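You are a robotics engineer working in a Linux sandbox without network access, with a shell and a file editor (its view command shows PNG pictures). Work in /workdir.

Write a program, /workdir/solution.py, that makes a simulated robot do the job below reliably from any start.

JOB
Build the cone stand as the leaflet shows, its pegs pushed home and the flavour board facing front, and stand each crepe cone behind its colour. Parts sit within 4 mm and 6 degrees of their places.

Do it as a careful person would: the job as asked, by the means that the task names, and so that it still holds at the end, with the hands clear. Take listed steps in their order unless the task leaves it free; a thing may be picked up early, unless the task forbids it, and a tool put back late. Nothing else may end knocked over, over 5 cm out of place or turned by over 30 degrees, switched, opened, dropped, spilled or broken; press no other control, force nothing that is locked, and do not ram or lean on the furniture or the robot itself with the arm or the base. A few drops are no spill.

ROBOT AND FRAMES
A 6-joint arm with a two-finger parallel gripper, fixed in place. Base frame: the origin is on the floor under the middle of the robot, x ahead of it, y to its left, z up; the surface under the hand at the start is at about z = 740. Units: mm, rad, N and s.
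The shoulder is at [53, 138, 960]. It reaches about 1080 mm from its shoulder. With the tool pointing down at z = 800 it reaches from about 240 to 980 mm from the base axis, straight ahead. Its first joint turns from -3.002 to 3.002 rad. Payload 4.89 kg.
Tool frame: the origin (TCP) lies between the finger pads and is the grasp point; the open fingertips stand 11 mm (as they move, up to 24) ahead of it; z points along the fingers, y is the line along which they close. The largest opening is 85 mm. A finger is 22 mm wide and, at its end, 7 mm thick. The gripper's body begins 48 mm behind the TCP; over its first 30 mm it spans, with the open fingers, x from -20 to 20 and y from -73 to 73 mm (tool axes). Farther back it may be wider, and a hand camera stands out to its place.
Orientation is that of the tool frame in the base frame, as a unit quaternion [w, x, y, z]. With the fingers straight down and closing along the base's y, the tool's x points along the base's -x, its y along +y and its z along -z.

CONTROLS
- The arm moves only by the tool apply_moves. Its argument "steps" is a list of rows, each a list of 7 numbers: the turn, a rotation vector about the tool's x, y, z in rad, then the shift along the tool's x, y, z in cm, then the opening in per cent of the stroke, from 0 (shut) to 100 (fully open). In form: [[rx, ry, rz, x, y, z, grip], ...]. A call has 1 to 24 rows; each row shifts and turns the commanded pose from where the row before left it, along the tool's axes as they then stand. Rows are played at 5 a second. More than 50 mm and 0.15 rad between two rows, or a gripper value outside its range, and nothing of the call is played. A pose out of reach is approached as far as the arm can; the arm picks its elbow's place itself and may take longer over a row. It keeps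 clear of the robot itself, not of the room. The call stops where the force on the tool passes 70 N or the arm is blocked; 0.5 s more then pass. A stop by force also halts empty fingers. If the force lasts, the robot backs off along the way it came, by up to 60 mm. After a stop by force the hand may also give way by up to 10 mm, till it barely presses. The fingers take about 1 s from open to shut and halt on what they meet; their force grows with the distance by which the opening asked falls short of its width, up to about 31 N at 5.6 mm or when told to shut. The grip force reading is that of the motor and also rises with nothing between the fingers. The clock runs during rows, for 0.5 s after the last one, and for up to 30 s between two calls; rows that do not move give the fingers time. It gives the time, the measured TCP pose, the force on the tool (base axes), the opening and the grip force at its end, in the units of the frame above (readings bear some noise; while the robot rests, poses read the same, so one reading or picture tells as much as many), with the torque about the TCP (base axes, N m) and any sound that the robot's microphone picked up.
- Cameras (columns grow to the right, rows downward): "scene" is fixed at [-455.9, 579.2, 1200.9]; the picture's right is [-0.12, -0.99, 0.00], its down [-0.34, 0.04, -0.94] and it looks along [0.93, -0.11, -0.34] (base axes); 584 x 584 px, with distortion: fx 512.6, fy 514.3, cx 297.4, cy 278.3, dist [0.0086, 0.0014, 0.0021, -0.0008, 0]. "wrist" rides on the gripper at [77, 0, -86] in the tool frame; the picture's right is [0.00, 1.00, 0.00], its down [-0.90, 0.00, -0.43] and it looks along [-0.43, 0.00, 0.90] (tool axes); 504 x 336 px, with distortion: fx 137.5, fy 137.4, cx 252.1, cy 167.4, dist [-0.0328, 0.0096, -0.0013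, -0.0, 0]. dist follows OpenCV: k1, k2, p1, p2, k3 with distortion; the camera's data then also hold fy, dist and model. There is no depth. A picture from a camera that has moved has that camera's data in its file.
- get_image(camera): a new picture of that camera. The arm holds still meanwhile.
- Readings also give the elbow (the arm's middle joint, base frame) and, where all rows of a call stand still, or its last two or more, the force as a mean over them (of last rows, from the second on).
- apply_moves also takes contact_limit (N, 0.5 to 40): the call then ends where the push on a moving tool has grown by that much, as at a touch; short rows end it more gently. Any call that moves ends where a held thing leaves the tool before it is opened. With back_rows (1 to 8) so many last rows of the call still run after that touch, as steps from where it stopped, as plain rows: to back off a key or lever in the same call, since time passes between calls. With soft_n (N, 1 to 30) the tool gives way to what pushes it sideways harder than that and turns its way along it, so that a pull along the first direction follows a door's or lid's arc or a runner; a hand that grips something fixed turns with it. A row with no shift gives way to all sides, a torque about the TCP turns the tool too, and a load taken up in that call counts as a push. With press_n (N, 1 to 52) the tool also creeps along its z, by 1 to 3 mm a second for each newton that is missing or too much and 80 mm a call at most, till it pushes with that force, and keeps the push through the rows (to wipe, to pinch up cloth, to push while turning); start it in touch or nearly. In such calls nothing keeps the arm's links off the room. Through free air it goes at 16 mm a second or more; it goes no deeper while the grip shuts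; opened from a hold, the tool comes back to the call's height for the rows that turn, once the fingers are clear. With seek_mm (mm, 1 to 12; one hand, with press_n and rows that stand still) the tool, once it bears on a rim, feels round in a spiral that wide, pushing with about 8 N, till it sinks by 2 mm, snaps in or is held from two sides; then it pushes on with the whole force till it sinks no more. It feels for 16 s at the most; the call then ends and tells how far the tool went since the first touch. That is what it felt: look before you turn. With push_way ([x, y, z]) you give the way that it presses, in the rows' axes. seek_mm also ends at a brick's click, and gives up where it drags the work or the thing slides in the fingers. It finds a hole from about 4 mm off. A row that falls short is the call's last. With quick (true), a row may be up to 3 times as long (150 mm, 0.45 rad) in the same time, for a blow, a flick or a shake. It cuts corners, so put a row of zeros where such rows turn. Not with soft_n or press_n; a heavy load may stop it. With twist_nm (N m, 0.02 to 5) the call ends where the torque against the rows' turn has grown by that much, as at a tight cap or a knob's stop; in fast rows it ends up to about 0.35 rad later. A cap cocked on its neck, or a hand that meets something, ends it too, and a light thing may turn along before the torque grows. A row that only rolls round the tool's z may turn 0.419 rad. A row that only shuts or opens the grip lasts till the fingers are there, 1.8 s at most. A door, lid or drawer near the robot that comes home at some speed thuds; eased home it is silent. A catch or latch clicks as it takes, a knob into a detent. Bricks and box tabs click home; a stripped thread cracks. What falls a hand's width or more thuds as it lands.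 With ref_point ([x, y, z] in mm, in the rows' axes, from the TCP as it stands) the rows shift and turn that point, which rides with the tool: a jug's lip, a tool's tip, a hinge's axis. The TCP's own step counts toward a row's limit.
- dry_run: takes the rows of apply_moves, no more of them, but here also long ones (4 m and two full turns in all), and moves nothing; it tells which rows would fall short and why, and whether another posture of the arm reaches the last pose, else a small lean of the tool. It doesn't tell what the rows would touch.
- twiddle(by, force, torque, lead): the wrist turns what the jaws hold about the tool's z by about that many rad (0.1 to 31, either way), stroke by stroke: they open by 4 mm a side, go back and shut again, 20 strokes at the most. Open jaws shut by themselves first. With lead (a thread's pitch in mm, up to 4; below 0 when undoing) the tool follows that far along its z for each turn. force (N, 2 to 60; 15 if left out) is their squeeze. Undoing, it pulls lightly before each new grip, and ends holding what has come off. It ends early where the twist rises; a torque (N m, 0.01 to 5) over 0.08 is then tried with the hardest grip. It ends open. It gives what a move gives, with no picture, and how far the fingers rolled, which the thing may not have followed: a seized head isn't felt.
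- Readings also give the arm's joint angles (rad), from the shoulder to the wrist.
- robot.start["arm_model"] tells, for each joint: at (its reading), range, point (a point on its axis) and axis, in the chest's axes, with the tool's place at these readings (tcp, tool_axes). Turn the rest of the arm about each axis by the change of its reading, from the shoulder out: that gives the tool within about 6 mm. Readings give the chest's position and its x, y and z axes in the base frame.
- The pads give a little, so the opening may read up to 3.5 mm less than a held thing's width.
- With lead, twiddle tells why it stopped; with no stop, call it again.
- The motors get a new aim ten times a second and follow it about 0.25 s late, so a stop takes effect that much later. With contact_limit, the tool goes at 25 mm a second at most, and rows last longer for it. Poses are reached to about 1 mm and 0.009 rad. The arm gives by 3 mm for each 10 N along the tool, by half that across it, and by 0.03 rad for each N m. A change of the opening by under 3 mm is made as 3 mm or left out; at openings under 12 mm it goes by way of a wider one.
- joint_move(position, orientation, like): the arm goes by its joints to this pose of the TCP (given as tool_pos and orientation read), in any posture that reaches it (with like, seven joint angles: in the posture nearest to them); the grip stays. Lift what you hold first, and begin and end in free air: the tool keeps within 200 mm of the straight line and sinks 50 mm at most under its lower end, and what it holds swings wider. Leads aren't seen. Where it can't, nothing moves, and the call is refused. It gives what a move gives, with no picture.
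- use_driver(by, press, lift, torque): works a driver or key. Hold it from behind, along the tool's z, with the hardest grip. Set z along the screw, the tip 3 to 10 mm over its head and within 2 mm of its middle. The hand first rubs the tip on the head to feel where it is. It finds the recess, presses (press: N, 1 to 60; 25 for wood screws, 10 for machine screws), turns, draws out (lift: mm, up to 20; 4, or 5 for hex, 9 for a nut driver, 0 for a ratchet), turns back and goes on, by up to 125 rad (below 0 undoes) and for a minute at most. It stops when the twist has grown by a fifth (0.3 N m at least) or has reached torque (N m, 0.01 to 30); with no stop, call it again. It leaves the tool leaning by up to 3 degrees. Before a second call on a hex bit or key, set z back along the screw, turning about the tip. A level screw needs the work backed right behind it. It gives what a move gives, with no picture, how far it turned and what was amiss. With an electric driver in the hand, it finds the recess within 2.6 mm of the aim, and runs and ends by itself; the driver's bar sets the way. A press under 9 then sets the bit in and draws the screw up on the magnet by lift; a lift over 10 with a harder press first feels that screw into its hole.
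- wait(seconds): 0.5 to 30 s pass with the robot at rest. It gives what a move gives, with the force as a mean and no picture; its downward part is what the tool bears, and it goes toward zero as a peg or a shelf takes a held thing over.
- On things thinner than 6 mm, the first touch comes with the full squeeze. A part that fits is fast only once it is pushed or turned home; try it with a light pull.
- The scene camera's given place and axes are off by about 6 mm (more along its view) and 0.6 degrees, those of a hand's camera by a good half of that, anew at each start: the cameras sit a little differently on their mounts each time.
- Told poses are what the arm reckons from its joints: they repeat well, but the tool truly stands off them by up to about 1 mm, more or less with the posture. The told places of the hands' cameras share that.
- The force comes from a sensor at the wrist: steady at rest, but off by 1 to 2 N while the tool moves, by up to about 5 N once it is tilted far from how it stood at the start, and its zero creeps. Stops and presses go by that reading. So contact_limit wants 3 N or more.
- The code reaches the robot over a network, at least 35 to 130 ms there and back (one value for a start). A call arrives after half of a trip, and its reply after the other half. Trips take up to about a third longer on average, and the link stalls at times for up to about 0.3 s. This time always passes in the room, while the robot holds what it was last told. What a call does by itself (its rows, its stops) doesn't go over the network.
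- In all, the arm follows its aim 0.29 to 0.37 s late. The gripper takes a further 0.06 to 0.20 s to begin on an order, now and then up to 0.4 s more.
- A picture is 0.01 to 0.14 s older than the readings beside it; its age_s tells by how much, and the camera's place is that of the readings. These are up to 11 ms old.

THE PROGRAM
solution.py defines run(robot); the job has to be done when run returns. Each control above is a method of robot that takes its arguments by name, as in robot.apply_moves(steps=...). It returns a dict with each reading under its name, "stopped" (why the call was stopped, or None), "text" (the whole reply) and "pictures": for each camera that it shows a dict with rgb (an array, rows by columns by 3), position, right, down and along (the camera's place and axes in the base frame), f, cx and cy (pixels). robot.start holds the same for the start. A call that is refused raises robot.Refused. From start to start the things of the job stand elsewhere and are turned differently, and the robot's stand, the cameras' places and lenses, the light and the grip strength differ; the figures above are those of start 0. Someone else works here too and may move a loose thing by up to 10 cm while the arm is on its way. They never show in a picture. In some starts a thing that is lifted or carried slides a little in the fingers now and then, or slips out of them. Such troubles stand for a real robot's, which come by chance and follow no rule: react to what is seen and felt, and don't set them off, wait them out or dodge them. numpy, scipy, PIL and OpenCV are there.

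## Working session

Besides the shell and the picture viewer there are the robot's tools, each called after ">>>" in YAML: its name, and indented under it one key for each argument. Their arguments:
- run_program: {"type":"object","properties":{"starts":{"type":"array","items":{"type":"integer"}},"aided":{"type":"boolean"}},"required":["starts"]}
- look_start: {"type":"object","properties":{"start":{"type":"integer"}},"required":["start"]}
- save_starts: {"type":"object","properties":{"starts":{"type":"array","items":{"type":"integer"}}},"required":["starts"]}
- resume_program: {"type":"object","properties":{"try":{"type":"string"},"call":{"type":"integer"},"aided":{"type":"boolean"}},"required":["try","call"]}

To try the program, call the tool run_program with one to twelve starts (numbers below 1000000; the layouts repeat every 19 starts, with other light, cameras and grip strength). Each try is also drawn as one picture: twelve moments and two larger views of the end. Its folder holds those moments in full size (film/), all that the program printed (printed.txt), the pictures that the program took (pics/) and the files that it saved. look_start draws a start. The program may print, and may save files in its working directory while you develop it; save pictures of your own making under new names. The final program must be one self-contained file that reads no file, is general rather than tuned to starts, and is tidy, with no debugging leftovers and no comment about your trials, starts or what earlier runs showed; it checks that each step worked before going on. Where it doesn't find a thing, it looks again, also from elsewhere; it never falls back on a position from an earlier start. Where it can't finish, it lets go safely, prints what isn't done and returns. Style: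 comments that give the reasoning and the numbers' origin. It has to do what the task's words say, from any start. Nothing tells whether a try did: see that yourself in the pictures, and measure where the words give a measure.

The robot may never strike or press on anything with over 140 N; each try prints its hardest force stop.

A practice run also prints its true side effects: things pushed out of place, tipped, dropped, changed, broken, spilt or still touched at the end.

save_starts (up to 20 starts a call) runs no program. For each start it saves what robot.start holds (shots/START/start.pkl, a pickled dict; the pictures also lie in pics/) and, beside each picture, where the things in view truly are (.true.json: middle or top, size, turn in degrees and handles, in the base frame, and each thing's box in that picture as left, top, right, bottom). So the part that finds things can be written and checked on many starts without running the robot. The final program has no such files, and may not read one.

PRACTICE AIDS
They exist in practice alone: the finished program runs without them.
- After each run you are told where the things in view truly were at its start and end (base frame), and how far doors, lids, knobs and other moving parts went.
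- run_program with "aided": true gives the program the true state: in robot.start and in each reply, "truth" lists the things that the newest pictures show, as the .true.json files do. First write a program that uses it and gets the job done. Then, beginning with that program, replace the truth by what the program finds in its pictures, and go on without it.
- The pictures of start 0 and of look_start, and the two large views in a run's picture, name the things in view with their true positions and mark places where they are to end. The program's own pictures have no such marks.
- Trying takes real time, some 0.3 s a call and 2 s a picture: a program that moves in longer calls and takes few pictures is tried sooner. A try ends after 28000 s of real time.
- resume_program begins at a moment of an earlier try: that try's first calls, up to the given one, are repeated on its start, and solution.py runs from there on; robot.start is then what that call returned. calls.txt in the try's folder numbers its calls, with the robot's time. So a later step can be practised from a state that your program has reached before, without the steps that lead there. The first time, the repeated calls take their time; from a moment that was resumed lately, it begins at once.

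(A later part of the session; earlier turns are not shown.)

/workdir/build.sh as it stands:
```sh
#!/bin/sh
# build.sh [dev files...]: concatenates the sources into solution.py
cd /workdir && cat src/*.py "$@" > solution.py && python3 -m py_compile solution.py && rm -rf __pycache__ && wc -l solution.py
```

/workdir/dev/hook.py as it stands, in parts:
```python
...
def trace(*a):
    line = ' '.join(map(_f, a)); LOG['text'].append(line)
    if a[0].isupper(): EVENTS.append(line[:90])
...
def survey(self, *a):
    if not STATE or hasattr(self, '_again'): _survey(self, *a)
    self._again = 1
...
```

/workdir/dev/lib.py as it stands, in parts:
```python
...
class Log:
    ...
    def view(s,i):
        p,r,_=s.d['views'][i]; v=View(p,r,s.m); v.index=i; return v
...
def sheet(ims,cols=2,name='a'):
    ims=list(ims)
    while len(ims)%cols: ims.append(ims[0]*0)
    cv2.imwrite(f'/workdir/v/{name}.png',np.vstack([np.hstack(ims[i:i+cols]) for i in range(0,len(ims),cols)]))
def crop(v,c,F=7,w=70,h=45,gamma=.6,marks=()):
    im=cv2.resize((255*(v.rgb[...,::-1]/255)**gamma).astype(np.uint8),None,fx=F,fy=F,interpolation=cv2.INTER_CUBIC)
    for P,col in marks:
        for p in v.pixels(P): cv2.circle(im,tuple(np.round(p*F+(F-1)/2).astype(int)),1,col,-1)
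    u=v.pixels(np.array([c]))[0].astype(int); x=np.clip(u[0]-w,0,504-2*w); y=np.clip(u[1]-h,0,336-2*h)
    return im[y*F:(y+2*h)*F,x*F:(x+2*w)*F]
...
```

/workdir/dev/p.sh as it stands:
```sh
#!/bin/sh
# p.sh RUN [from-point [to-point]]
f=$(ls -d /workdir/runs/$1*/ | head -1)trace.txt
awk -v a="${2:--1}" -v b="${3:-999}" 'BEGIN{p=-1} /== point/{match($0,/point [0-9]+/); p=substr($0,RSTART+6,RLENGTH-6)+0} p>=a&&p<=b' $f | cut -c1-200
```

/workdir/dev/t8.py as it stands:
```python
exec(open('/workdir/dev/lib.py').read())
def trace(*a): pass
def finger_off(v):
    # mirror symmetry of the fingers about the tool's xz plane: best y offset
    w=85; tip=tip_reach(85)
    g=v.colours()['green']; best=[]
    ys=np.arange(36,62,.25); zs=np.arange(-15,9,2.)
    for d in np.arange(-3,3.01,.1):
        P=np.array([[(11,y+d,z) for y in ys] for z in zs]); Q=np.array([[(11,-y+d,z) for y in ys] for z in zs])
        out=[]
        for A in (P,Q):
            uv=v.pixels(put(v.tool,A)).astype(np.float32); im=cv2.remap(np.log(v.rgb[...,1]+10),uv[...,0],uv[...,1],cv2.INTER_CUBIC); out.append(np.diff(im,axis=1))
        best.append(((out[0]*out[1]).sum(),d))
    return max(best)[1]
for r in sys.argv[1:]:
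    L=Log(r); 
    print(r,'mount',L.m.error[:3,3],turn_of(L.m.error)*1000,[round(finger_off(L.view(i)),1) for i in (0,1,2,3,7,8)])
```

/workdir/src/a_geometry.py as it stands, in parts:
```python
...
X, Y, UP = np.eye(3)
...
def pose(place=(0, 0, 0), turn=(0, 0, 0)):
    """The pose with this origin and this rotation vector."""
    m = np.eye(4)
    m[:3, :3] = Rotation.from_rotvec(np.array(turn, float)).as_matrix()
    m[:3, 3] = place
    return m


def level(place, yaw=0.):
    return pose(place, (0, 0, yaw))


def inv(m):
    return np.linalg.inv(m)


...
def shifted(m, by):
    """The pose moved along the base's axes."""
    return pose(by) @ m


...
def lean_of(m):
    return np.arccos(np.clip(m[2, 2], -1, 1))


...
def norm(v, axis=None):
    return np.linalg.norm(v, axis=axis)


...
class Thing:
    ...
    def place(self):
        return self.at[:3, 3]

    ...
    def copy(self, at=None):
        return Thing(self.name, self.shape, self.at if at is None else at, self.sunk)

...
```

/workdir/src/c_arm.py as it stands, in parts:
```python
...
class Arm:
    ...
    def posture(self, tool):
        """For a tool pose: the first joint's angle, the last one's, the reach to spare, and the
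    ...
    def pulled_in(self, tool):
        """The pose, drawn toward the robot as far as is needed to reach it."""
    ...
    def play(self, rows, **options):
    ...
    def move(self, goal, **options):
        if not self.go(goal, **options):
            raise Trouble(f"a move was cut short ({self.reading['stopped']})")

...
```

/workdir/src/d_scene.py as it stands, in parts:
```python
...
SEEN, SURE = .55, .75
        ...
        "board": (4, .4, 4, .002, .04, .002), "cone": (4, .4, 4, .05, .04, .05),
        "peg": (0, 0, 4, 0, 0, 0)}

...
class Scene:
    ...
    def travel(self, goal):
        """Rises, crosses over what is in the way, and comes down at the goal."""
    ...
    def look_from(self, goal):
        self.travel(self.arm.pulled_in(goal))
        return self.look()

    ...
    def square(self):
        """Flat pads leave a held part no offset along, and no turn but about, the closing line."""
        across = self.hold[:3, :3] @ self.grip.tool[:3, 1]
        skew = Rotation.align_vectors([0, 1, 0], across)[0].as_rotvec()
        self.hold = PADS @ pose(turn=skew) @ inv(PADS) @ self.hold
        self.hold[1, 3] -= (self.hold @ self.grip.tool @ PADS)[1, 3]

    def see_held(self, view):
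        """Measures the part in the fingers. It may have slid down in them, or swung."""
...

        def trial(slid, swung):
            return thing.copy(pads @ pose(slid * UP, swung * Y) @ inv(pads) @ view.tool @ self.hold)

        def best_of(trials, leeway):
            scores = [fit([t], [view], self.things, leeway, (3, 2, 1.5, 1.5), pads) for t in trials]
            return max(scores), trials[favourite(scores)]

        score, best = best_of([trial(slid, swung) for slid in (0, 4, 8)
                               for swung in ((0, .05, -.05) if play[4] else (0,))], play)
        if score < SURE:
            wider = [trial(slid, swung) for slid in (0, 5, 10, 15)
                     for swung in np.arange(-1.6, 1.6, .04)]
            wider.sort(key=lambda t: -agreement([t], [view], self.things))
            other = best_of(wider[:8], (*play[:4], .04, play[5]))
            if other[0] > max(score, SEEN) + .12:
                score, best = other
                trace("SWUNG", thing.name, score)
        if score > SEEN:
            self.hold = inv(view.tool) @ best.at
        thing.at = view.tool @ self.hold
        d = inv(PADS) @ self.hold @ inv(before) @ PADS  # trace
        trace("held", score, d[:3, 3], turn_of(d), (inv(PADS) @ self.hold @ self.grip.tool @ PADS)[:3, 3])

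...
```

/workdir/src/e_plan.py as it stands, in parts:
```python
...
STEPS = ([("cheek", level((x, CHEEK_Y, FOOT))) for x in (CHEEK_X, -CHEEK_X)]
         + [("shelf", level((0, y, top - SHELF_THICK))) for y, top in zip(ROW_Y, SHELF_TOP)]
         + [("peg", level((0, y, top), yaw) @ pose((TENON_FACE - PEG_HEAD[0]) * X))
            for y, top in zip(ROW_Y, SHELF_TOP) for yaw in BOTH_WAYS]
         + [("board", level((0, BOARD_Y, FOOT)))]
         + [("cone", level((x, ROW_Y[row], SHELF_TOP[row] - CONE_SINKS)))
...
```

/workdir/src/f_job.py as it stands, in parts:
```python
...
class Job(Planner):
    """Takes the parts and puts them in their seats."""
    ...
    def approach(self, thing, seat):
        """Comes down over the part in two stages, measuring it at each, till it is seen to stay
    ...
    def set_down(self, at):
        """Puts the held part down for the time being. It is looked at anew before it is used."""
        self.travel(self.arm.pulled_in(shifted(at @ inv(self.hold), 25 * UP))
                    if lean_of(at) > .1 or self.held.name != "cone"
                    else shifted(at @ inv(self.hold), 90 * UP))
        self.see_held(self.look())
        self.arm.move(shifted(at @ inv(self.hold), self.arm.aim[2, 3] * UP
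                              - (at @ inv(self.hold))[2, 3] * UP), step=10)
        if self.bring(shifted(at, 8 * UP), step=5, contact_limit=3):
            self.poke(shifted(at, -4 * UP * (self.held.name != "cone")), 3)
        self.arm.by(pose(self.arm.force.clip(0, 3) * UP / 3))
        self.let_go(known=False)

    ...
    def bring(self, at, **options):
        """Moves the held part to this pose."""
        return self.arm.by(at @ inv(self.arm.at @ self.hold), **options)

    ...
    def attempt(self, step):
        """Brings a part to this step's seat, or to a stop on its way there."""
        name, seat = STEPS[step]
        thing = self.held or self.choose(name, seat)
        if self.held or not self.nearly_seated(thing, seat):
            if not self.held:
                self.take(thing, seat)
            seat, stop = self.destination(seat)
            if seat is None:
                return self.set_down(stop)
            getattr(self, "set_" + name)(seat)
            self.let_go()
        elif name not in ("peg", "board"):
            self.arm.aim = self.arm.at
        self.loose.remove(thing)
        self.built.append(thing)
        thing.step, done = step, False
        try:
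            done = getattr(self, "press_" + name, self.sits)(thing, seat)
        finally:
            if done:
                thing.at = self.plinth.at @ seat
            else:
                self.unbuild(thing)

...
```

```bash
cd /workdir && python3 - <<'EOF'
import re
def sub(f,a,b):
    s=open(f).read(); assert s.count(a)==1,(f,a,s.count(a)); open(f,'w').write(s.replace(a,b))
sub('src/d_scene.py','"peg": (0, 0, 4, 0, 0, 0)}','"peg": (0, .4, 4, 0, 0, 0)}')
sub('src/d_scene.py','for slid in (0, 4, 8)\n','for slid in (0, 4, 8, 12)\n')
sub('src/d_scene.py','        if score < SURE:\n            wider','        if score < SURE and play[4]:\n            wider')
sub('src/d_scene.py','''            self.hold = inv(view.tool) @ best.at
''','''            self.hold = inv(view.tool) @ best.at
        if thing.name == "peg":  # the pads centre it better than the camera does
            self.square()
''')
s=open('src/f_job.py').read()
a=s.index('        self.travel(self.arm.pulled_in(shifted(at @ inv(self.hold), 25 * UP))'); b=s.index('        if self.bring(shifted(at, 8 * UP)')
s=s[:a]+'''        # A cone that goes back into the tray starts with its tip over its hole.
        above = shifted(at, (90 if self.held.name == "cone" and lean_of(at) < .1 else 25) * UP)
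        self.see_held(self.look_from(above @ inv(self.hold)))
        self.bring(above, step=10)
'''+s[b:]
s=s.replace('''        elif name not in ("peg", "board"):
            self.arm.aim = self.arm.at
''','')
open('src/f_job.py','w').write(s)
EOF
cat > dev/sub.py <<'EOF'
def sub(f,a,b):
    f='/workdir/src/'+[x for x in __import__('os').listdir('/workdir/src') if x[0]==f][0]
    s=open(f).read(); assert s.count(a)==1,(f,a,s.count(a)); open(f,'w').write(s.replace(a,b))
EOF
./build.sh dev/hook.py
```

```text
2159 solution.py
```

>>> run_program:
  starts: [0,1,3,4,5]
  aided: true

```text
start 0: the program ran to its end; ended at 1296 s after 604 calls; force stops 0; side effects: stand strawberry broken; picture: runs/017_start0/film.png
truly, at the start (base frame, mm): stand plinth middle [595.0, 458.0, 753.0], turned 132.0 degrees; stand cheek middle [383.0, 641.0, 825.0], turned -38.0 degrees; stand cheek middle [427.0, 607.0, 825.0], turned -38.0 degrees; cone shelf middle [290.0, 471.0, 746.0], turned -49.0 degrees; locking peg middle [198.0, 717.0, 748.0], turned -76.0 degrees; locking peg middle [729.0, 14.0, 748.0], turned -155.0 degrees; red crepe cone middle [841.0, 290.0, 814.0], turned -45.0 degrees; yellow crepe cone middle [840.0, 184.0, 814.0], turned -45.0 degrees; brown crepe cone middle [735.0, 289.0, 814.0], turned -45.0 degrees; cone shelf middle [583.0, 216.0, 746.0], turned -30.0 degrees; locking peg middle [285.0, 656.0, 748.0], turned 143.0 degrees; locking peg middle [750.0, 83.0, 748.0], turned -59.0 degrees; red crepe cone middle [894.0, 238.0, 814.0], turned -45.0 degrees; yellow crepe cone middle [788.0, 236.0, 814.0], turned -45.0 degrees; brown crepe cone middle [789.0, 342.0, 814.0], turned -45.0 degrees; flavour board middle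 [342.0, 795.0, 773.0], turned 68.0 degrees
truly, at the end (base frame, mm): stand plinth middle [595.0, 457.0, 753.0], turned 132.0 degrees; stand cheek middle [663.0, 368.0, 829.0], turned 132.0 degrees; stand cheek middle [513.0, 534.0, 829.0], turned 132.0 degrees; cone shelf middle [560.0, 426.0, 886.0], turned -48.0 degrees; locking peg middle [484.0, 512.0, 900.0], turned 132.0 degrees; locking peg middle [638.0, 341.0, 900.0], turned -48.0 degrees; red crepe cone middle [841.0, 290.0, 814.0], turned -44.0 degrees; yellow crepe cone middle [840.0, 184.0, 814.0], turned -45.0 degrees; brown crepe cone middle [735.0, 288.0, 814.0], turned -45.0 degrees; cone shelf middle [616.0, 476.0, 846.0], turned -48.0 degrees; locking peg middle [538.0, 562.0, 860.0], turned 132.0 degrees; locking peg middle [692.0, 390.0, 860.0], turned -48.0 degrees; red crepe cone middle [894.0, 238.0, 814.0], turned -45.0 degrees; yellow crepe cone middle [561.0, 426.0, 886.0], turned 13.0 degrees; brown crepe cone middle [789.0, 342.0, 814.0], turned -45.0 degrees; flavour board middle [652.0, 508.0, 777.0], turned 132.0 degrees
Stopped, as the cone could not be put in its place.
Not in place: cone, cone, cone, cone, cone.
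built 10 cpu 308 DROPPED cone the part slipped out of the fingers [841.3 290.4 868.8]|TROUBLE cone the fingers missed the cone [842.0 291.0 868.1]|TROUBLE cone the fingers missed the cone [841.9 291.5 868.2]|TROUBLE cone the fingers missed the cone [840.6 290.4 868.9]|TROUBLE cone no grip on the cone is within reach [877.0 272.3 923.2]|TROUBLE cone no grip on the cone is within reach [876.4 272.9 1014.3]|TROUBLE cone no grip on the cone is within reach [836.7 260.0 1104.2]|TROUBLE cone no grip on the cone is wit

start 1: the program ran to its end; ended at 523 s after 204 calls; force stops 0; side effects: none; picture: runs/017_start1/film.png
truly, at the start (base frame, mm): stand plinth middle [620.0, 494.0, 753.0], turned -45.0 degrees; stand cheek middle [433.0, 675.0, 825.0], turned -23.0 degrees; stand cheek middle [485.0, 653.0, 825.0], turned -23.0 degrees; cone shelf middle [423.0, 494.0, 746.0], turned -45.0 degrees; locking peg middle [132.0, 659.0, 748.0], turned -83.0 degrees; locking peg middle [743.0, 111.0, 748.0], turned -173.0 degrees; red crepe cone middle [878.0, 322.0, 814.0], turned -39.0 degrees; yellow crepe cone middle [888.0, 216.0, 814.0], turned -39.0 degrees; brown crepe cone middle [773.0, 309.0, 814.0], turned -39.0 degrees; cone shelf middle [623.0, 252.0, 746.0], turned -37.0 degrees; locking peg middle [223.0, 615.0, 748.0], turned 111.0 degrees; locking peg middle [835.0, 142.0, 748.0], turned -174.0 degrees; red crepe cone middle [936.0, 275.0, 814.0], turned -39.0 degrees; yellow crepe cone middle [831.0, 263.0, 814.0], turned -39.0 degrees; brown crepe cone middle [821.0, 368.0, 814.0], turned -39.0 degrees; flavour board middle [382.0, 827.0, 773.0], turned 23.0 degrees
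truly, at the end (base frame, mm): stand plinth middle [621.0, 494.0, 753.0], turned -44.0 degrees; stand cheek middle [548.0, 580.0, 829.0], turned -44.0 degrees; stand cheek middle [708.0, 423.0, 829.0], turned -44.0 degrees; cone shelf middle [603.0, 476.0, 846.0], turned -44.0 degrees; locking peg middle [132.0, 659.0, 748.0], turned -83.0 degrees; locking peg middle [742.0, 297.0, 748.0], turned -97.0 degrees; red crepe cone middle [878.0, 322.0, 814.0], turned -39.0 degrees; yellow crepe cone middle [888.0, 216.0, 814.0], turned -39.0 degrees; brown crepe cone middle [773.0, 309.0, 814.0], turned -39.0 degrees; cone shelf middle [654.0, 528.0, 886.0], turned 136.0 degrees; locking peg middle [223.0, 615.0, 748.0], turned 111.0 degrees; red crepe cone middle [936.0, 275.0, 814.0], turned -39.0 degrees; yellow crepe cone middle [831.0, 263.0, 814.0], turned -39.0 degrees; brown crepe cone middle [821.0, 368.0, 814.0], turned -39.0 degrees; flavour board middle [382.0, 827.0, 773.0], turned 23.0 degrees; grooved block middle [459.0, 664.0, 750.0], turned -23.0 degrees
Stopped, as the peg could not be put in its place.
Not in place: peg, peg, peg, peg, board, cone, cone, cone, cone, cone, cone.
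built 4 cpu 217 DROPPED peg the part slipped out of the fingers [720.9 267.7 932.4]|TROUBLE peg no grip on the peg is within reach [766.1 256.0 920.6]|TROUBLE peg no grip on the peg is within reach [766.0 256.0 1010.8]|TROUBLE peg no grip on the peg is within reach [765.4 256.4 1100.3]|TROUBLE peg no grip on the peg is within reach [765.5 256.9 1190.5]|TROUBLE peg no grip on the peg is within reach [708.6 236.6 1281.0]|TROUBLE peg no grip on the peg is within reach [613.0 201.7 1370.3]|TROUBLE peg no grip on th

start 3: the program ran to its end; ended at 1442 s after 738 calls; force stops 0; side effects: none; picture: runs/017_start3/film.png
truly, at the start (base frame, mm): stand plinth middle [517.0, 368.0, 753.0], turned 131.0 degrees; stand cheek middle [333.0, 558.0, 825.0], turned -47.0 degrees; stand cheek middle [371.0, 517.0, 825.0], turned -47.0 degrees; cone shelf middle [307.0, 361.0, 746.0], turned -43.0 degrees; locking peg middle [85.0, 541.0, 748.0], turned -69.0 degrees; locking peg middle [570.0, 6.0, 748.0], turned -23.0 degrees; red crepe cone middle [819.0, 180.0, 814.0], turned -48.0 degrees; yellow crepe cone middle [813.0, 74.0, 814.0], turned -48.0 degrees; brown crepe cone middle [713.0, 183.0, 814.0], turned -48.0 degrees; cone shelf middle [537.0, 129.0, 746.0], turned -43.0 degrees; locking peg middle [193.0, 523.0, 748.0], turned 135.0 degrees; locking peg middle [681.0, 93.0, 748.0], turned -17.0 degrees; red crepe cone middle [869.0, 126.0, 814.0], turned -48.0 degrees; yellow crepe cone middle [763.0, 129.0, 814.0], turned -48.0 degrees; brown crepe cone middle [769.0, 235.0, 814.0], turned -48.0 degrees; flavour board middle [342.0, 703.0, 773.0], turned 19.0 degrees
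truly, at the end (base frame, mm): stand plinth middle [517.0, 368.0, 753.0], turned 131.0 degrees; stand cheek middle [583.0, 277.0, 829.0], turned 131.0 degrees; stand cheek middle [436.0, 446.0, 829.0], turned 131.0 degrees; cone shelf middle [538.0, 385.0, 846.0], turned -49.0 degrees; locking peg middle [406.0, 425.0, 900.0], turned 131.0 degrees; locking peg middle [556.0, 250.0, 900.0], turned -49.0 degrees; red crepe cone middle [526.0, 286.0, 886.0], turned 157.0 degrees; yellow crepe cone middle [538.0, 385.0, 846.0], turned -22.0 degrees; brown crepe cone middle [437.0, 388.0, 886.0], turned 88.0 degrees; cone shelf middle [481.0, 337.0, 886.0], turned -49.0 degrees; locking peg middle [462.0, 473.0, 860.0], turned 131.0 degrees; red crepe cone middle [582.0, 334.0, 846.0], turned -158.0 degrees; yellow crepe cone middle [481.0, 337.0, 886.0], turned 6.0 degrees; brown crepe cone middle [493.0, 437.0, 846.0], turned -67.0 degrees; grooved block middle [352.0, 538.0, 750.0], turned -47.0 degrees
The stand is built and filled.
built 15 cpu 249 TROUBLE cheek a cheek is missing [753.7 200.5 1099.5]|DROPPED shelf the part slipped out of the fingers [305.4 362.3 791.3]|DROPPED peg the part slipped out of the fingers [123.4 519.0 959.1]

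start 4: the program ran to its end; ended at 1016 s after 535 calls; force stops 0; side effects: none; picture: runs/017_start4/film.png
truly, at the start (base frame, mm): stand plinth middle [530.0, 400.0, 753.0], turned -40.0 degrees; stand cheek middle [345.0, 584.0, 825.0], turned -55.0 degrees; stand cheek middle [377.0, 538.0, 825.0], turned -55.0 degrees; cone shelf middle [283.0, 376.0, 746.0], turned -62.0 degrees; locking peg middle [144.0, 510.0, 748.0], turned 62.0 degrees; locking peg middle [649.0, -23.0, 748.0], turned 87.0 degrees; red crepe cone middle [789.0, 188.0, 814.0], turned -32.0 degrees; yellow crepe cone middle [811.0, 84.0, 814.0], turned -32.0 degrees; brown crepe cone middle [686.0, 162.0, 814.0], turned -32.0 degrees; cone shelf middle [535.0, 146.0, 746.0], turned 133.0 degrees; locking peg middle [187.0, 562.0, 748.0], turned 137.0 degrees; locking peg middle [568.0, 9.0, 748.0], turned -43.0 degrees; red crepe cone middle [851.0, 148.0, 814.0], turned -32.0 degrees; yellow crepe cone middle [748.0, 123.0, 814.0], turned -32.0 degrees; brown crepe cone middle [726.0, 227.0, 814.0], turned -32.0 degrees; flavour board middle [276.0, 666.0, 773.0], turned 14.0 degrees
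truly, at the end (base frame, mm): stand plinth middle [529.0, 401.0, 753.0], turned -40.0 degrees; stand cheek middle [450.0, 480.0, 829.0], turned -40.0 degrees; stand cheek middle [622.0, 337.0, 829.0], turned -40.0 degrees; cone shelf middle [513.0, 380.0, 846.0], turned 140.0 degrees; locking peg middle [471.0, 510.0, 900.0], turned 140.0 degrees; locking peg middle [648.0, 363.0, 900.0], turned -40.0 degrees; red crepe cone middle [507.0, 480.0, 886.0], turned 5.0 degrees; yellow crepe cone middle [513.0, 380.0, 846.0], turned 77.0 degrees; brown crepe cone middle [565.0, 337.0, 846.0], turned 137.0 degrees; cone shelf middle [559.0, 436.0, 886.0], turned -40.0 degrees; locking peg middle [424.0, 454.0, 860.0], turned 140.0 degrees; locking peg middle [601.0, 307.0, 860.0], turned -39.0 degrees; red crepe cone middle [460.0, 424.0, 846.0], turned 49.0 degrees; yellow crepe cone middle [559.0, 436.0, 886.0], turned 5.0 degrees; brown crepe cone middle [612.0, 393.0, 886.0], turned 5.0 degrees; flavour board middle [480.0, 342.0, 777.0], turned -40.0 degrees
The stand is built and filled.
built 15 cpu 122

start 5: the program ran to its end; ended at 1371 s after 583 calls; force stops 0; side effects: none; picture: runs/017_start5/film.png
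truly, at the start (base frame, mm): stand plinth middle [525.0, 525.0, 753.0], turned -54.0 degrees; stand cheek middle [317.0, 700.0, 825.0], turned -44.0 degrees; stand cheek middle [358.0, 661.0, 825.0], turned -44.0 degrees; cone shelf middle [273.0, 468.0, 746.0], turned -45.0 degrees; locking peg middle [157.0, 741.0, 748.0], turned 16.0 degrees; locking peg middle [665.0, 212.0, 748.0], turned -70.0 degrees; red crepe cone middle [776.0, 358.0, 814.0], turned -30.0 degrees; yellow crepe cone middle [802.0, 255.0, 814.0], turned -30.0 degrees; brown crepe cone middle [674.0, 329.0, 814.0], turned -30.0 degrees; cone shelf middle [530.0, 245.0, 746.0], turned -43.0 degrees; locking peg middle [132.0, 672.0, 748.0], turned 147.0 degrees; locking peg middle [757.0, 120.0, 748.0], turned 105.0 degrees; red crepe cone middle [840.0, 320.0, 814.0], turned -30.0 degrees; yellow crepe cone middle [738.0, 292.0, 814.0], turned -30.0 degrees; brown crepe cone middle [712.0, 395.0, 814.0], turned -30.0 degrees; flavour board middle [311.0, 813.0, 773.0], turned 55.0 degrees
truly, at the end (base frame, mm): stand plinth middle [525.0, 525.0, 753.0], turned -54.0 degrees; stand cheek middle [467.0, 622.0, 829.0], turned -54.0 degrees; stand cheek middle [599.0, 441.0, 829.0], turned -54.0 degrees; cone shelf middle [504.0, 510.0, 846.0], turned 126.0 degrees; locking peg middle [496.0, 647.0, 900.0], turned 126.0 degrees; locking peg middle [572.0, 416.0, 860.0], turned -54.0 degrees; red crepe cone middle [524.0, 608.0, 886.0], turned -9.0 degrees; yellow crepe cone middle [504.0, 510.0, 846.0], turned 63.0 degrees; brown crepe cone middle [544.0, 455.0, 846.0], turned -54.0 degrees; cone shelf middle [564.0, 553.0, 886.0], turned 126.0 degrees; locking peg middle [436.0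, 603.0, 860.0], turned 126.0 degrees; locking peg middle [631.0, 459.0, 900.0], turned -54.0 degrees; red crepe cone middle [464.0, 565.0, 846.0], turned 36.0 degrees; yellow crepe cone middle [564.0, 553.0, 886.0], turned -9.0 degrees; brown crepe cone middle [604.0, 498.0, 886.0], turned -12.0 degrees; flavour board middle [464.0, 481.0, 777.0], turned -54.0 degrees
Stopped, as the cone could not be put in its place.
Not in place: cone.
built 14 cpu 454 UNBUILD cone|TROUBLE cone no grip on the cone is within reach [710.7 372.8 901.0]|TROUBLE cone no grip on the cone is within reach [710.3 373.7 991.2]|TROUBLE cone no grip on the cone is within reach [710.0 373.8 1080.7]|TROUBLE cone no grip on the cone is within reach [709.9 373.7 1171.1]|TROUBLE cone no grip on the cone is within reach [676.0 354.4 1261.7]|TROUBLE cone no grip on the cone is within reach [592.9 306.4 1351.5]|TROUBLE cone no grip on the cone is within reach [473.8 237.0 1441.5]
```

```bash
cd /workdir && grep -n "== point" runs/017_start0/trace.txt | sed -n 9,14p; dev/p.sh 017_start0 9 14 | grep -v "^stand" | cut -c1-170; echo ======; dev/p.sh 017_start1 4 6 | cut -c1-170
```

```text
167:== point 8 peg call 297 t 540.00
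189:== point 9 peg call 350 t 659.60
206:== point 10 board call 385 t 720.30
232:== point 11 cone call 436 t 806.70
256:== point 12 cone call 467 t 863.10
264:== point 13 cone call 486 t 895.30
== point 9 peg call 350 t 659.60
plan peg 6.16 0 [-0.0 0.0 -1.0] 0
#81 spot peg 0.93 [0.4 0.7 0.0]
#82 spot peg 0.90 [0.5 -0.2 0.0]
gripped 16.00 30.90 [-0.4 0.4 -0.7]
lifted 16.00 [-0.5 0.3 -1.1]
#83 held 0.84 [0.001 -0.000 0.299] [-0.000 0.000 0.000] [0.7 0.0 0.2]
#84 held 0.80 [0.000 -0.000 -0.248] [0.000 -0.000 0.000] [0.7 -0.0 -0.0]
#85 held 0.62 [-0.000 0.000 0.083] [-0.000 0.000 -0.000] [0.7 -0.0 0.1]
poke False -12.90 [-0.400 0.400 -0.200] [-0.010 -0.030 -0.010]
height 0.65
poke True 0.20 [-0.1 0.5 -0.8] [0.000 0.050 0.000]
pushed [0.336 0.363 0.247]
#86 stand 0.82 [-0.327 -0.165 0.083] -0.002
pinched 0 25.70 30.70 [-0.3 0.1 -0.6]
== point 10 board call 385 t 720.30
#87 #88 #89 #90 spot board 0.97 [-1.4 -2.2 0.0]
patches [0.7 0.5 0.4] [-0.1 -1.0 -0.2]
patches [0.289 0.307 0.276] [0.047 0.020 0.052]
patches [0.287 0.351 0.299] [0.033 -0.013 0.030]
patches [0.293 0.391 0.434] [-0.071 -0.247 -0.047]
colours (red yellow brown)
plan board 8.11 0.000 [-0.0 0.0 -1.0] 0
#91 spot board 0.85 [0.9 1.8 0.0]
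#92 spot board 0.95 [-0.5 -1.3 0.0]
gripped 8.00 30.80 [-0.9 0.2 -0.7]
lifted 8.00 [-0.5 0.3 -1.5]
#93 held 0.88 [-1.3 -0.2 9.5] [0.000 -0.010 -0.000] [-1.4 -0.2 9.8]
#94 held 0.98 [0.5 -0.1 -2.4] [-0.000 0.010 0.000] [-0.9 -0.3 7.5]
#95 held 1.00 [-0.2 -0.1 -1.1] [-0.000 -0.004 -0.000] [-1.1 -0.4 6.4]
poke False -16.80 [-1.0 0.9 0.4] [0.020 0.010 -0.010]
felt -5.80
centred [-0.145 -0.117 0.054] [0.001 0.004 -0.001]
poke True -10.00 [-0.8 1.0 -0.5] [-0.020 -0.050 0.010]
wall [1.5 -1.1 21.1] [-4.2 3.8 0.2] [0.010 0.060 -0.040]
poke True -4.20 [-6.3 6.1 2.0] [0.130 0.160 -0.090]
in [0.9 0.3 14.9] [-6.3 6.1 2.0] [0.140 0.220 -0.130]
#96 stand 0.78 [-0.7 -1.0 0.1] -0.001
board top -0.55 -0.047
== point 11 cone call 436 t 806.70
#97 #98 #99 #100 spot cone 0.95 [1.3 0.1 0.0]
spot cone 0.92 [0.9 0.1 0.0]
spot cone 0.97 [0.6 0.2 0.0]
spot cone 0.97 [0.9 -0.2 0.0]
spot cone 0.98 [1.2 -0.4 0.0]
spot cone 0.98 [1.1 -0.1 0.0]
fruit [-0.5 -0.5 -0.4 -0.4 0.3 0.2] [0.250 0.341 -0.173 -0.270 -0.305 -0.274]
colours yellow yellow brown brown red red
plan cone 0.000 0.000 [-0.0 0.0 -1.0] 0
#101 spot cone 0.98 [-0.273 -0.308 0.000]
#102 spot cone 0.95 [0.458 -0.195 0.000]
gripped 48.80 7.50 [1.8 0.4 -0.3]
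lifted 48.80 [-0.5 0.1 -2.0]
#103 held 0.94 [0.5 -0.1 1.0] [-0.010 0.022 0.007] [0.2 -0.1 0.7]
#104 held 0.94 [-0.026 -0.051 -0.118] [0.002 -0.003 -0.004] [0.1 -0.1 0.6]
#105 held 0.95 [-0.181 -0.045 0.151] [-0.003 0.003 0.000] [-0.0 -0.2 0.7]
#106 held 0.93 [1.1 0.1 -0.9] [0.004 -0.002 -0.002] [1.0 -0.1 -0.1]
poke False -23.20 [-0.4 0.5 -1.2] [0.040 0.010 0.020]
after [-0.6 0.3 1.8] [-0.4 0.5 -1.2] [0.000 -0.090 0.020]
#107 stand 0.78 [0.341 0.041 0.228] 0.000
sits 0.98 [0.3 0.8 0.0] 0.013
== point 12 cone call 467 t 863.10
plan cone 0.000 0.000 [-0.0 0.0 -1.0] 0
#108 spot cone 0.98 [-0.140 -0.348 0.000]
#109 spot cone 0.94 [-0.318 0.065 0.000]
stopped stopped in row 1: the held thing left the tool; the commanded pose is now the measured one
DROPPED cone the part slipped out of the fingers [841.3 290.4 868.8]
#110 #111 #112 #113 stand 0.84 [-0.162 -0.042 -0.156] 0.001
sits 0.95 [1.1 0.6 1.6] 0.029
== point 13 cone call 486 t 895.30
searching cone [841.4 290.3 814.0]
#114 #115 #116 #117 stand 0.82 [-0.045 -0.201 0.474] 0.000
locate cone [89.3 85.3 842.5 291.7 811.7 -0.0 0.0 1.0] [90.4 83.7 844.4 287.0 816.5 -0.3 -0.0 -1.0] [84.0 82.9 857.7 284.1 810.0 -0.4 -0.0 -0.9]
#118 #119 #120 #121 stand 0.82 [-0.199 0.103 -0.171] -0.001
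locate cone [75.0 83.9 842.4 290.6 813.7 -0.0 0.0 1.0] [70.4 82.6 836.5 296.0 811.7 -0.4 -0.0 -0.9] [68.2 83.4 845.1 284.4 809.6 -0.4 -0.0 -0.9]
found [842.4 290.6 813.7] [-0.0 0.0 1.0] truth (841.00 290.00 814.00) 0
plan cone 0.004 0.000 [-0.0 0.0 -1.0] 0
#122 spot cone 0.80 [-1.1 0.4 0.3]
plan cone 0.000 0.000 [-0.0 0.0 -1.0] 0
#123 spot cone 0.77 [0.387 0.484 0.000]
#124 spot cone 0.74 [0.4 -1.0 0.0]
gripped 47.30 0.100 [-0.400 0.200 -0.400]
TROUBLE cone the fingers missed the cone [842.0 291.0 868.1]
== point 14 cone call 516 t 966.20
searching cone [842.1 290.5 814.0]
#125 #126 #127 #128 stand 0.84 [0.192 -0.094 0.026] 0.000
locate cone [93.4 83.1 840.2 292.5 804.5 -0.3 -0.0 -1.0] [88.1 85.4 843.0 291.4 810.7 -0.0 0.0 1.0] [88.9 84.2 841.7 293.3 809.2 -0.1 -0.0 1.0]
#129 #130 #131 #132 stand 0.79 [-0.405 0.357 0.148] 0.001
locate cone [73.9 86.7 842.3 290.6 813.7 -0.0 -0.0 1.0] [73.2 84.5 840.9 293.7 816.9 -0.3 -0.0 -1.0] [67.9 84.6 847.9 288.2 821.0 -0.2 0.0 -1.0]
found [842.3 290.6 813.7] [-0.0 -0.0 1.0] truth (841.00 290.00 814.00) 0
plan cone 0.001 0.000 [0.0 -0.0 -1.0] 0
#133 spot cone 0.78 [0.282 -0.107 0.000]
#134 spot cone 0.76 [-0.0 1.1 0.0]
gripped 47.30 0.20 [-0.400 0.300 -0.400]
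TROUBLE cone the fingers missed the cone [841.9 291.5 868.2]
======
== point 4 peg call 134 t 242.30
plan peg 8.69 0 [-0.0 0.0 -1.0] 0
#35 spot peg 0.95 [0.4 2.1 0.0]
#36 spot peg 0.81 [0.001 -0.205 0.000]
gripped 15.80 34.80 [-0.6 0.1 -0.2]
lifted 15.80 [-1.1 0.7 -1.5]
#37 held 0.47 [-0.000 0.000 0.000] [-0.000 0.000 0.000] [0.7 0.0 0.3]
heard heard: thud
stopped stopped in row 12: the held thing left the tool; the commanded pose is now the measured one
DROPPED peg the part slipped out of the fingers [720.9 267.7 932.4]
#38 #39 #40 #41 stand 0.80 [-0.339 0.110 -0.242] 0.002
sits 0.80 [0.246 0.197 0.098] 0.004
sits 0.86 [-0.089 0.064 0.306] 0.002
== point 5 peg call 158 t 282.30
searching peg [721.8 281.8 913.6]
#42 #43 #44 #45 stand 0.80 [0.065 0.260 0.230] 0.000
locate peg [83.4 68.5 742.3 286.2 758.6 -1.0 0.0 0.0] [77.7 72.5 741.4 286.7 760.5 -1.0 -0.0 -0.1] [79.8 69.9 742.0 286.9 758.6 -1.0 0.0 0.0]
#46 #47 #48 #49 stand 0.77 [-0.295 -0.137 -0.228] 0.001
locate peg [86.9 68.3 742.5 286.7 759.7 -1.0 -0.1 -0.0] [86.2 68.3 742.3 287.2 758.6 -1.0 0.0 0.0] [86.0 68.3 742.4 287.2 758.6 -1.0 0.0 0.0]
found [742.5 286.7 759.7] [-1.0 -0.1 -0.0] truth (742.00 297.00 748.00) 0
plan peg inf None None 80
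TROUBLE peg no grip on the peg is within reach [766.1 256.0 920.6]
== point 6 peg call 180 t 354.20
plan peg inf None None 80
TROUBLE peg no grip on the peg is within reach [766.0 256.0 1010.8]
```

```bash
cd /workdir && cat > dev/t9.py <<'EOF'
# t9.py RUN x y z F w h views... : crops round a point
exec(open('/workdir/dev/lib.py').read())
L=Log(sys.argv[1]); c=np.array(list(map(float,sys.argv[2:5]))); F,w,h=map(int,sys.argv[5:8])
ims=[]
for i in map(int,sys.argv[8:]):
    im=crop(L.view(i),c,F=F,w=w,h=h,gamma=.8).copy(); cv2.putText(im,str(i),(5,22),0,.7,(0,255,255),2); ims.append(im)
sheet(ims,4)
EOF
python3 dev/t9.py 017_start0 841 290 870 3 50 50 97 98 108 109 118 119 123 124; python3 - <<'EOF'
exec(open('/workdir/dev/lib.py').read())
L=Log('017_start0')
for i in (109,124):
    print(i,[ (t['name'],t['centre'],t.get('size'),t.get('turn')) for t in L.d['views'][i][2] if norm(np.array(t['centre'][:2])-(841,290))<60])
print(L.d['views'][109][2][0])
print(set(t['name'] for v in L.d['views'] for t in v[2]))
EOF
```

```text
109 [('red crepe cone', [841.0, 290.0, 814.0], [51.0, 51.0, 139.0], None)]
124 [('red crepe cone', [841.0, 290.0, 814.0], [51.0, 51.0, 139.0], None)]
{'name': 'stand plinth', 'centre': [595.0, 457.0, 753.0], 'size': [280.0, 180.0, 26.0], 'yaw': 132.0, 'tilt': 0, 'foot_top_z': [740.0, 766.0]}
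{'locking peg', 'cone shelf', 'red crepe cone', 'stand cheek', 'brown crepe cone', 'stand plinth', 'flavour board', 'yellow crepe cone'}
```

View /workdir/v/a.png

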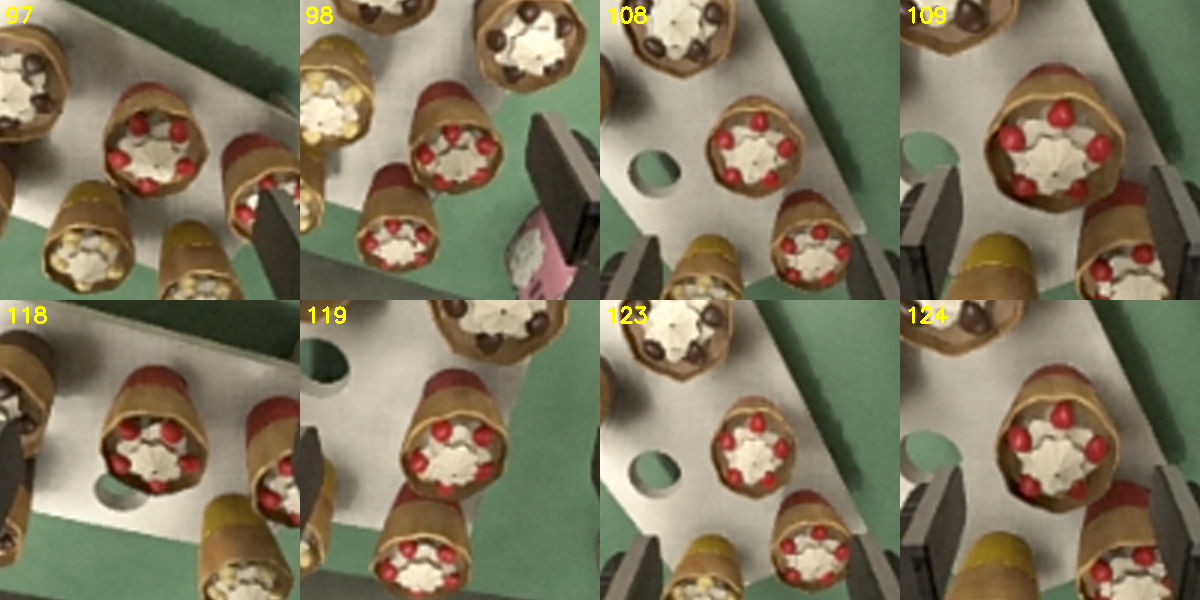

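```bash
cd /workdir && for r in runs/01[5-7]*; do echo -n "$(basename $r): "; awk '/== point/{c=($0~/cone/)} c&&/gripped/{for(i=1;i<=NF;i++) if($i=="gripped") printf "%s/%s ", $(i+1), $(i+2)}' $r/trace.txt; echo; done; sed -n 470,477p runs/017_start0/calls.txt | cut -c1-260; grep -v "^$" runs/017_start0/printed.txt | head -5; ls runs/017_start0
```

```text
015_start6: 48.40/7.70 49.30/6.00 48.80/6.50 49.30/5.70 48.80/7.20 48.80/4.80 
015_start8: 
016_start6: 48.80/7.00 49.30/5.10 48.80/7.10 48.80/5.20 48.80/6.20 48.80/7.40 
016_start8: 49.10/4.50 48.80/9.20 49.10/4.60 48.80/4.30 48.80/5.00 49.10/4.90 
017_start0: 48.80/7.50 47.30/0.100 47.30/0.20 47.30/0.100 
017_start1: 
017_start3: 49.30/5.00 49.30/6.20 49.30/4.70 49.30/4.50 49.00/5.80 49.30/4.00 
017_start4: 48.70/4.20 48.70/5.50 48.70/6.30 49.20/4.50 48.70/5.00 49.20/6.30 
017_start5: 49.30/5.10 49.30/4.40 49.30/3.80 48.70/3.90 48.70/4.50 49.30/3.80 
470 869.7 s get_image
471 871.3 s apply_moves
472 871.4 s get_image
473 872.4 s apply_moves
474 874.9 s apply_moves
475 877.2 s apply_moves
476 878.7 s apply_moves
477 880.6 s apply_moves
Stopped, as the cone could not be put in its place.
Not in place: cone, cone, cone, cone, cone.
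built 10 cpu 308 DROPPED cone the part slipped out of the fingers [841.3 290.4 868.8]|TROUBLE cone the fingers missed the cone [842.0 291.0 868.1]|TROUBLE cone the fingers missed the cone [841.9 291.5 868.2]|TROUBLE cone the fingers missed the cone [840.6 290.4 868.9]|TROUBLE cone no grip on the cone is within reach [877.0 272.3 923.2]|TROUBLE cone no grip on the cone is within reach [876.4 272.9 1014.3]|TROUBLE cone no grip on the cone is within reach [836.7 260.0 1104.2]|TROUBLE cone no grip on the cone is wit
calls.txt
film
film.png
log.pkl
pics
printed.txt
solution.py
trace.txt
```

```bash
cd /workdir && cat > dev/ex6.py <<'EOF'

def build(self):
    self.survey(); arm = self.arm
    cones = sorted([t for t in self.loose if t.name == 'cone'], key=lambda t: norm(t.place[:2]))
    def g(o):
        try: arm.grip(o)
        except Trouble as e: trace('LEFT', o)
        return '%.1f:%.1f/%.1f' % (o, arm.width, arm.reading['gripper_force'])
    for k, thing in enumerate(cones[:5]):
        grip, back = self.approach(thing, STEPS[9][1]); tool = thing.at @ grip.tool
        arm.move(tool, step=8)
        out = []
        if k == 0:
            for i in range(12):
                out.append(g(48.3)); g(58); arm.move(arm.aim @ level(0, .08 * (1 if arm.posture(tool)[1] < 0 else -1)))
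        if k == 1:
            for o in np.arange(51, 43, -.5):
                out.append(g(o)); g(61)
                if EVENTS: break
        if k == 2:
            for o in np.arange(50, 43, -.5):
                g(o + 3.3); out.append(g(o)); arm.play([np.zeros(6)] * 3); out.append('%.1f' % arm.reading['gripper_force']); g(o + 7)
                if len(EVENTS) > 1: break
        if k == 3:
            for o in np.arange(50.5, 47.5, -.5):
                out.append(g(o)); f0 = self.arm.robot.wait(seconds=1)['contact_force'][2]
                try:
                    arm.move(shifted(tool, 20 * UP), step=5); f1 = self.arm.robot.wait(seconds=1)
                    r = arm.robot.get_image(camera='wrist'); z = min([t['centre'] for t in r['truth']], key=lambda c: norm(c - thing.middle))
                    out.append('lift %.2f %.1f/%.1f %s' % (f1['contact_force'][2] - f0, f1['width'], f1['gripper_force'], z))
                except Trouble: out.append('lost')
                arm.move(tool, step=5); g(61)
        if k == 4:
            for d in (1, 2, 3, 5, -3):
                arm.move(tool @ pose(d * Y)); out.append(g(48.3)); out.append(str(arm.force)); g(64)
        trace('cone', k, *out); g(66); arm.move(shifted(tool, 60 * UP), step=15)
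Job.build = build
EOF
./build.sh dev/hook.py dev/ex6.py; python3 dev/t9.py 017_start1 742 295 750 5 30 30 42 43 44 45 46 47 48 49
```

```text
2196 solution.py
```

>>> run_program:
  starts: [0]
  aided: true

```text
start 0: the program ran to its end; ended at 268 s after 188 calls; force stops 0; side effects: stand strawberry broken; stand banana broken; picture: runs/018_start0/film.png
truly, at the start (base frame, mm): stand plinth middle [595.0, 458.0, 753.0], turned 132.0 degrees; stand cheek middle [383.0, 641.0, 825.0], turned -38.0 degrees; stand cheek middle [427.0, 607.0, 825.0], turned -38.0 degrees; cone shelf middle [290.0, 471.0, 746.0], turned -49.0 degrees; locking peg middle [198.0, 717.0, 748.0], turned -76.0 degrees; locking peg middle [729.0, 14.0, 748.0], turned -155.0 degrees; red crepe cone middle [841.0, 290.0, 814.0], turned -45.0 degrees; yellow crepe cone middle [840.0, 184.0, 814.0], turned -45.0 degrees; brown crepe cone middle [735.0, 289.0, 814.0], turned -45.0 degrees; cone shelf middle [583.0, 216.0, 746.0], turned -30.0 degrees; locking peg middle [285.0, 656.0, 748.0], turned 143.0 degrees; locking peg middle [750.0, 83.0, 748.0], turned -59.0 degrees; red crepe cone middle [894.0, 238.0, 814.0], turned -45.0 degrees; yellow crepe cone middle [788.0, 236.0, 814.0], turned -45.0 degrees; brown crepe cone middle [789.0, 342.0, 814.0], turned -45.0 degrees; flavour board middle [342.0, 795.0, 773.0], turned 68.0 degrees
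truly, at the end (base frame, mm): stand plinth middle [595.0, 458.0, 753.0], turned 132.0 degrees; stand cheek middle [383.0, 641.0, 825.0], turned -38.0 degrees; stand cheek middle [427.0, 607.0, 825.0], turned -38.0 degrees; cone shelf middle [290.0, 471.0, 746.0], turned -49.0 degrees; locking peg middle [198.0, 717.0, 748.0], turned -76.0 degrees; locking peg middle [729.0, 14.0, 748.0], turned -155.0 degrees; red crepe cone middle [842.0, 290.0, 813.0], turned -45.0 degrees; yellow crepe cone middle [841.0, 184.0, 813.0], turned -45.0 degrees; brown crepe cone middle [736.0, 288.0, 814.0], turned -45.0 degrees; cone shelf middle [583.0, 216.0, 746.0], turned -30.0 degrees; locking peg middle [285.0, 656.0, 748.0], turned 143.0 degrees; locking peg middle [750.0, 83.0, 748.0], turned -59.0 degrees; red crepe cone middle [895.0, 238.0, 814.0], turned -45.0 degrees; yellow crepe cone middle [789.0, 236.0, 813.0], turned -45.0 degrees; brown crepe cone middle [789.0, 342.0, 814.0], turned -48.0 degrees; flavour board middle [342.0, 795.0, 773.0], turned 68.0 degrees
Not in place: cheek, cheek, shelf, shelf, peg, peg, peg, peg, board, cone, cone, cone, cone, cone, cone.
built 0 cpu 29 LEFT 48.00|LEFT 48.00
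```

View /workdir/v/a.png

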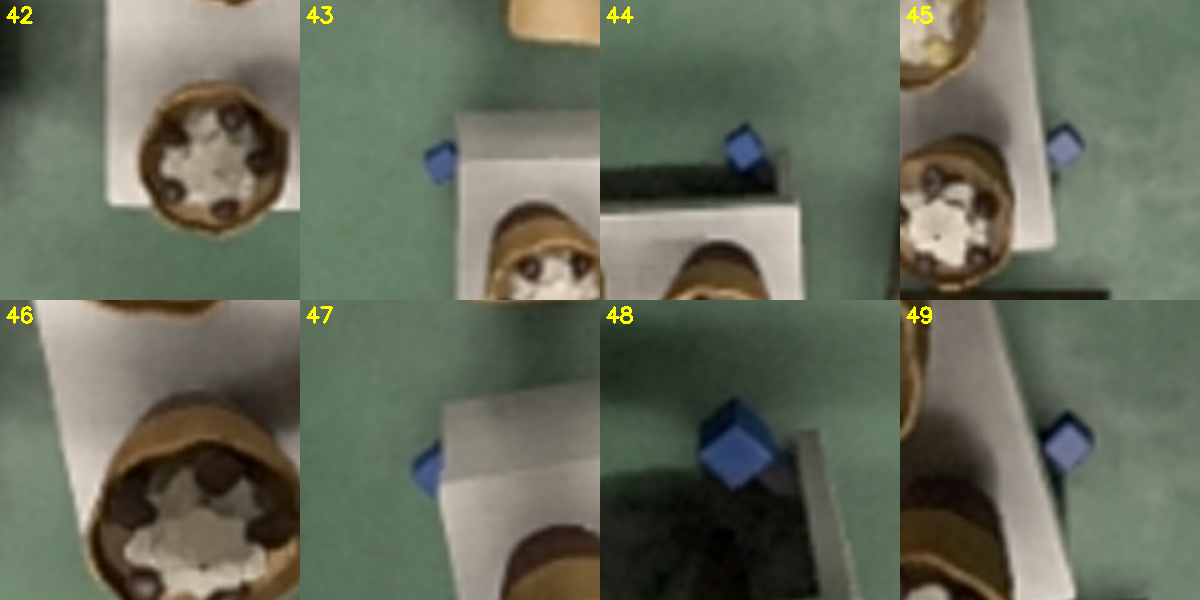

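```bash
cd /workdir && grep -E "^cone|LEFT|stopped|heard" runs/018_start0/trace.txt
```

```text
cone 0 48.3:49.1/2.1 48.3:49.1/2.9 48.3:49.6/3.5 48.3:49.6/3.5 48.3:49.6/2.5 48.3:49.6/3.2 48.3:49.6/3.8 48.3:49.6/3.0 48.3:49.1/2.6 48.3:49.1/3.4 48.3:49.6/3.5 48.3:49.6/2.8
stopped stopped in row 1: the held thing left the tool; the commanded pose is now the measured one
LEFT 48.00
cone 1 51.0:51.2/0.1 50.5:51.2/0.0 50.0:50.0/0.1 49.5:49.6/1.2 49.0:49.6/0.1 48.5:49.6/1.5 48.0:56.8/0.8
stopped stopped in row 1: the held thing left the tool; the commanded pose is now the measured one
LEFT 48.00
cone 2 50.0:50.0/0.4 0.6 49.5:50.0/0.7 0.5 49.0:49.6/1.1 1.1 48.5:49.6/2.1 2.3 48.0:47.9/0.1 0.1
cone 3 50.5:50.8/0.1 lift -0.70 50.8/0.0 [789.0, 341.0, 814.0] 50.0:50.0/0.7 lift -0.40 50.0/0.3 [789.0, 341.0, 814.0] 49.5:50.0/0.1 lift -0.50 50.0/0.8 [789.0, 341.0, 814.0] 49.0:49.6/1.4 lift -1.10 49.6/1.1 [789.0, 341.0, 833.0] 48.5:49.1/2.0 lift -1.30 49.1/2.4 [789.0, 341.0, 833.0] 48.0:49.1/2.3 lift -1.60 49.1/2.8 [789.0, 341.0, 833.0]
cone 4 48.3:49.1/2.8 [-0.2 -1.1 -0.2] 48.3:46.4/21.8 [ 0.6 -0.2 -0.5] 48.3:48.8/0.0 [-0.1  0.  -0.7] 48.3:49.1/1.0 [ 0.  -1.4  0.1] 48.3:48.5/1.2 [-0.2  1.6  0.4]
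```

```bash
cd /workdir && cat > dev/ex6.py <<'EOF'

def build(self):
    self.survey(); arm = self.arm
    cones = sorted([t for t in self.loose if t.name == 'cone'], key=lambda t: norm(t.place[:2]))
    def g(o):
        try: arm.grip(o)
        except Trouble as e: trace('left', o, arm.reading['text'][:600].replace('\n', ' | ')); return True
        if arm.reading['gripper_force'] > 12: trace('hard', arm.reading['text'][:600].replace('\n', ' | ')); return True
    rng = np.random.default_rng(int(arm.robot.start['tool_pos'][0]))
    P = [(26, 49), (26, 48), (26, 47), (12, 49), (12, 48), (12, 47)]
    for k, thing in enumerate(cones):
        grip, back = self.approach(thing, STEPS[9][1]); depth, ask = P[k]; tool = thing.at @ grip.tool @ pose((depth - 26) * UP)
        arm.move(tool, step=8)
        out = []
        for i in range(25):
            bad = g(ask); out.append('%.1f/%.1f' % (arm.width, arm.reading['gripper_force']))
            if bad: out.append('CLOSE'); break
            if g(61): out.append('OPEN'); break
            arm.move(tool @ level((0, rng.uniform(-1, 1), 0), rng.uniform(-.1, .1)))
        trace('cone', depth, ask, len(out), *out); g(66); arm.move(shifted(tool, 60 * UP), step=15)
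Job.build = build
EOF
./build.sh dev/hook.py dev/ex6.py
```

```text
2180 solution.py
```

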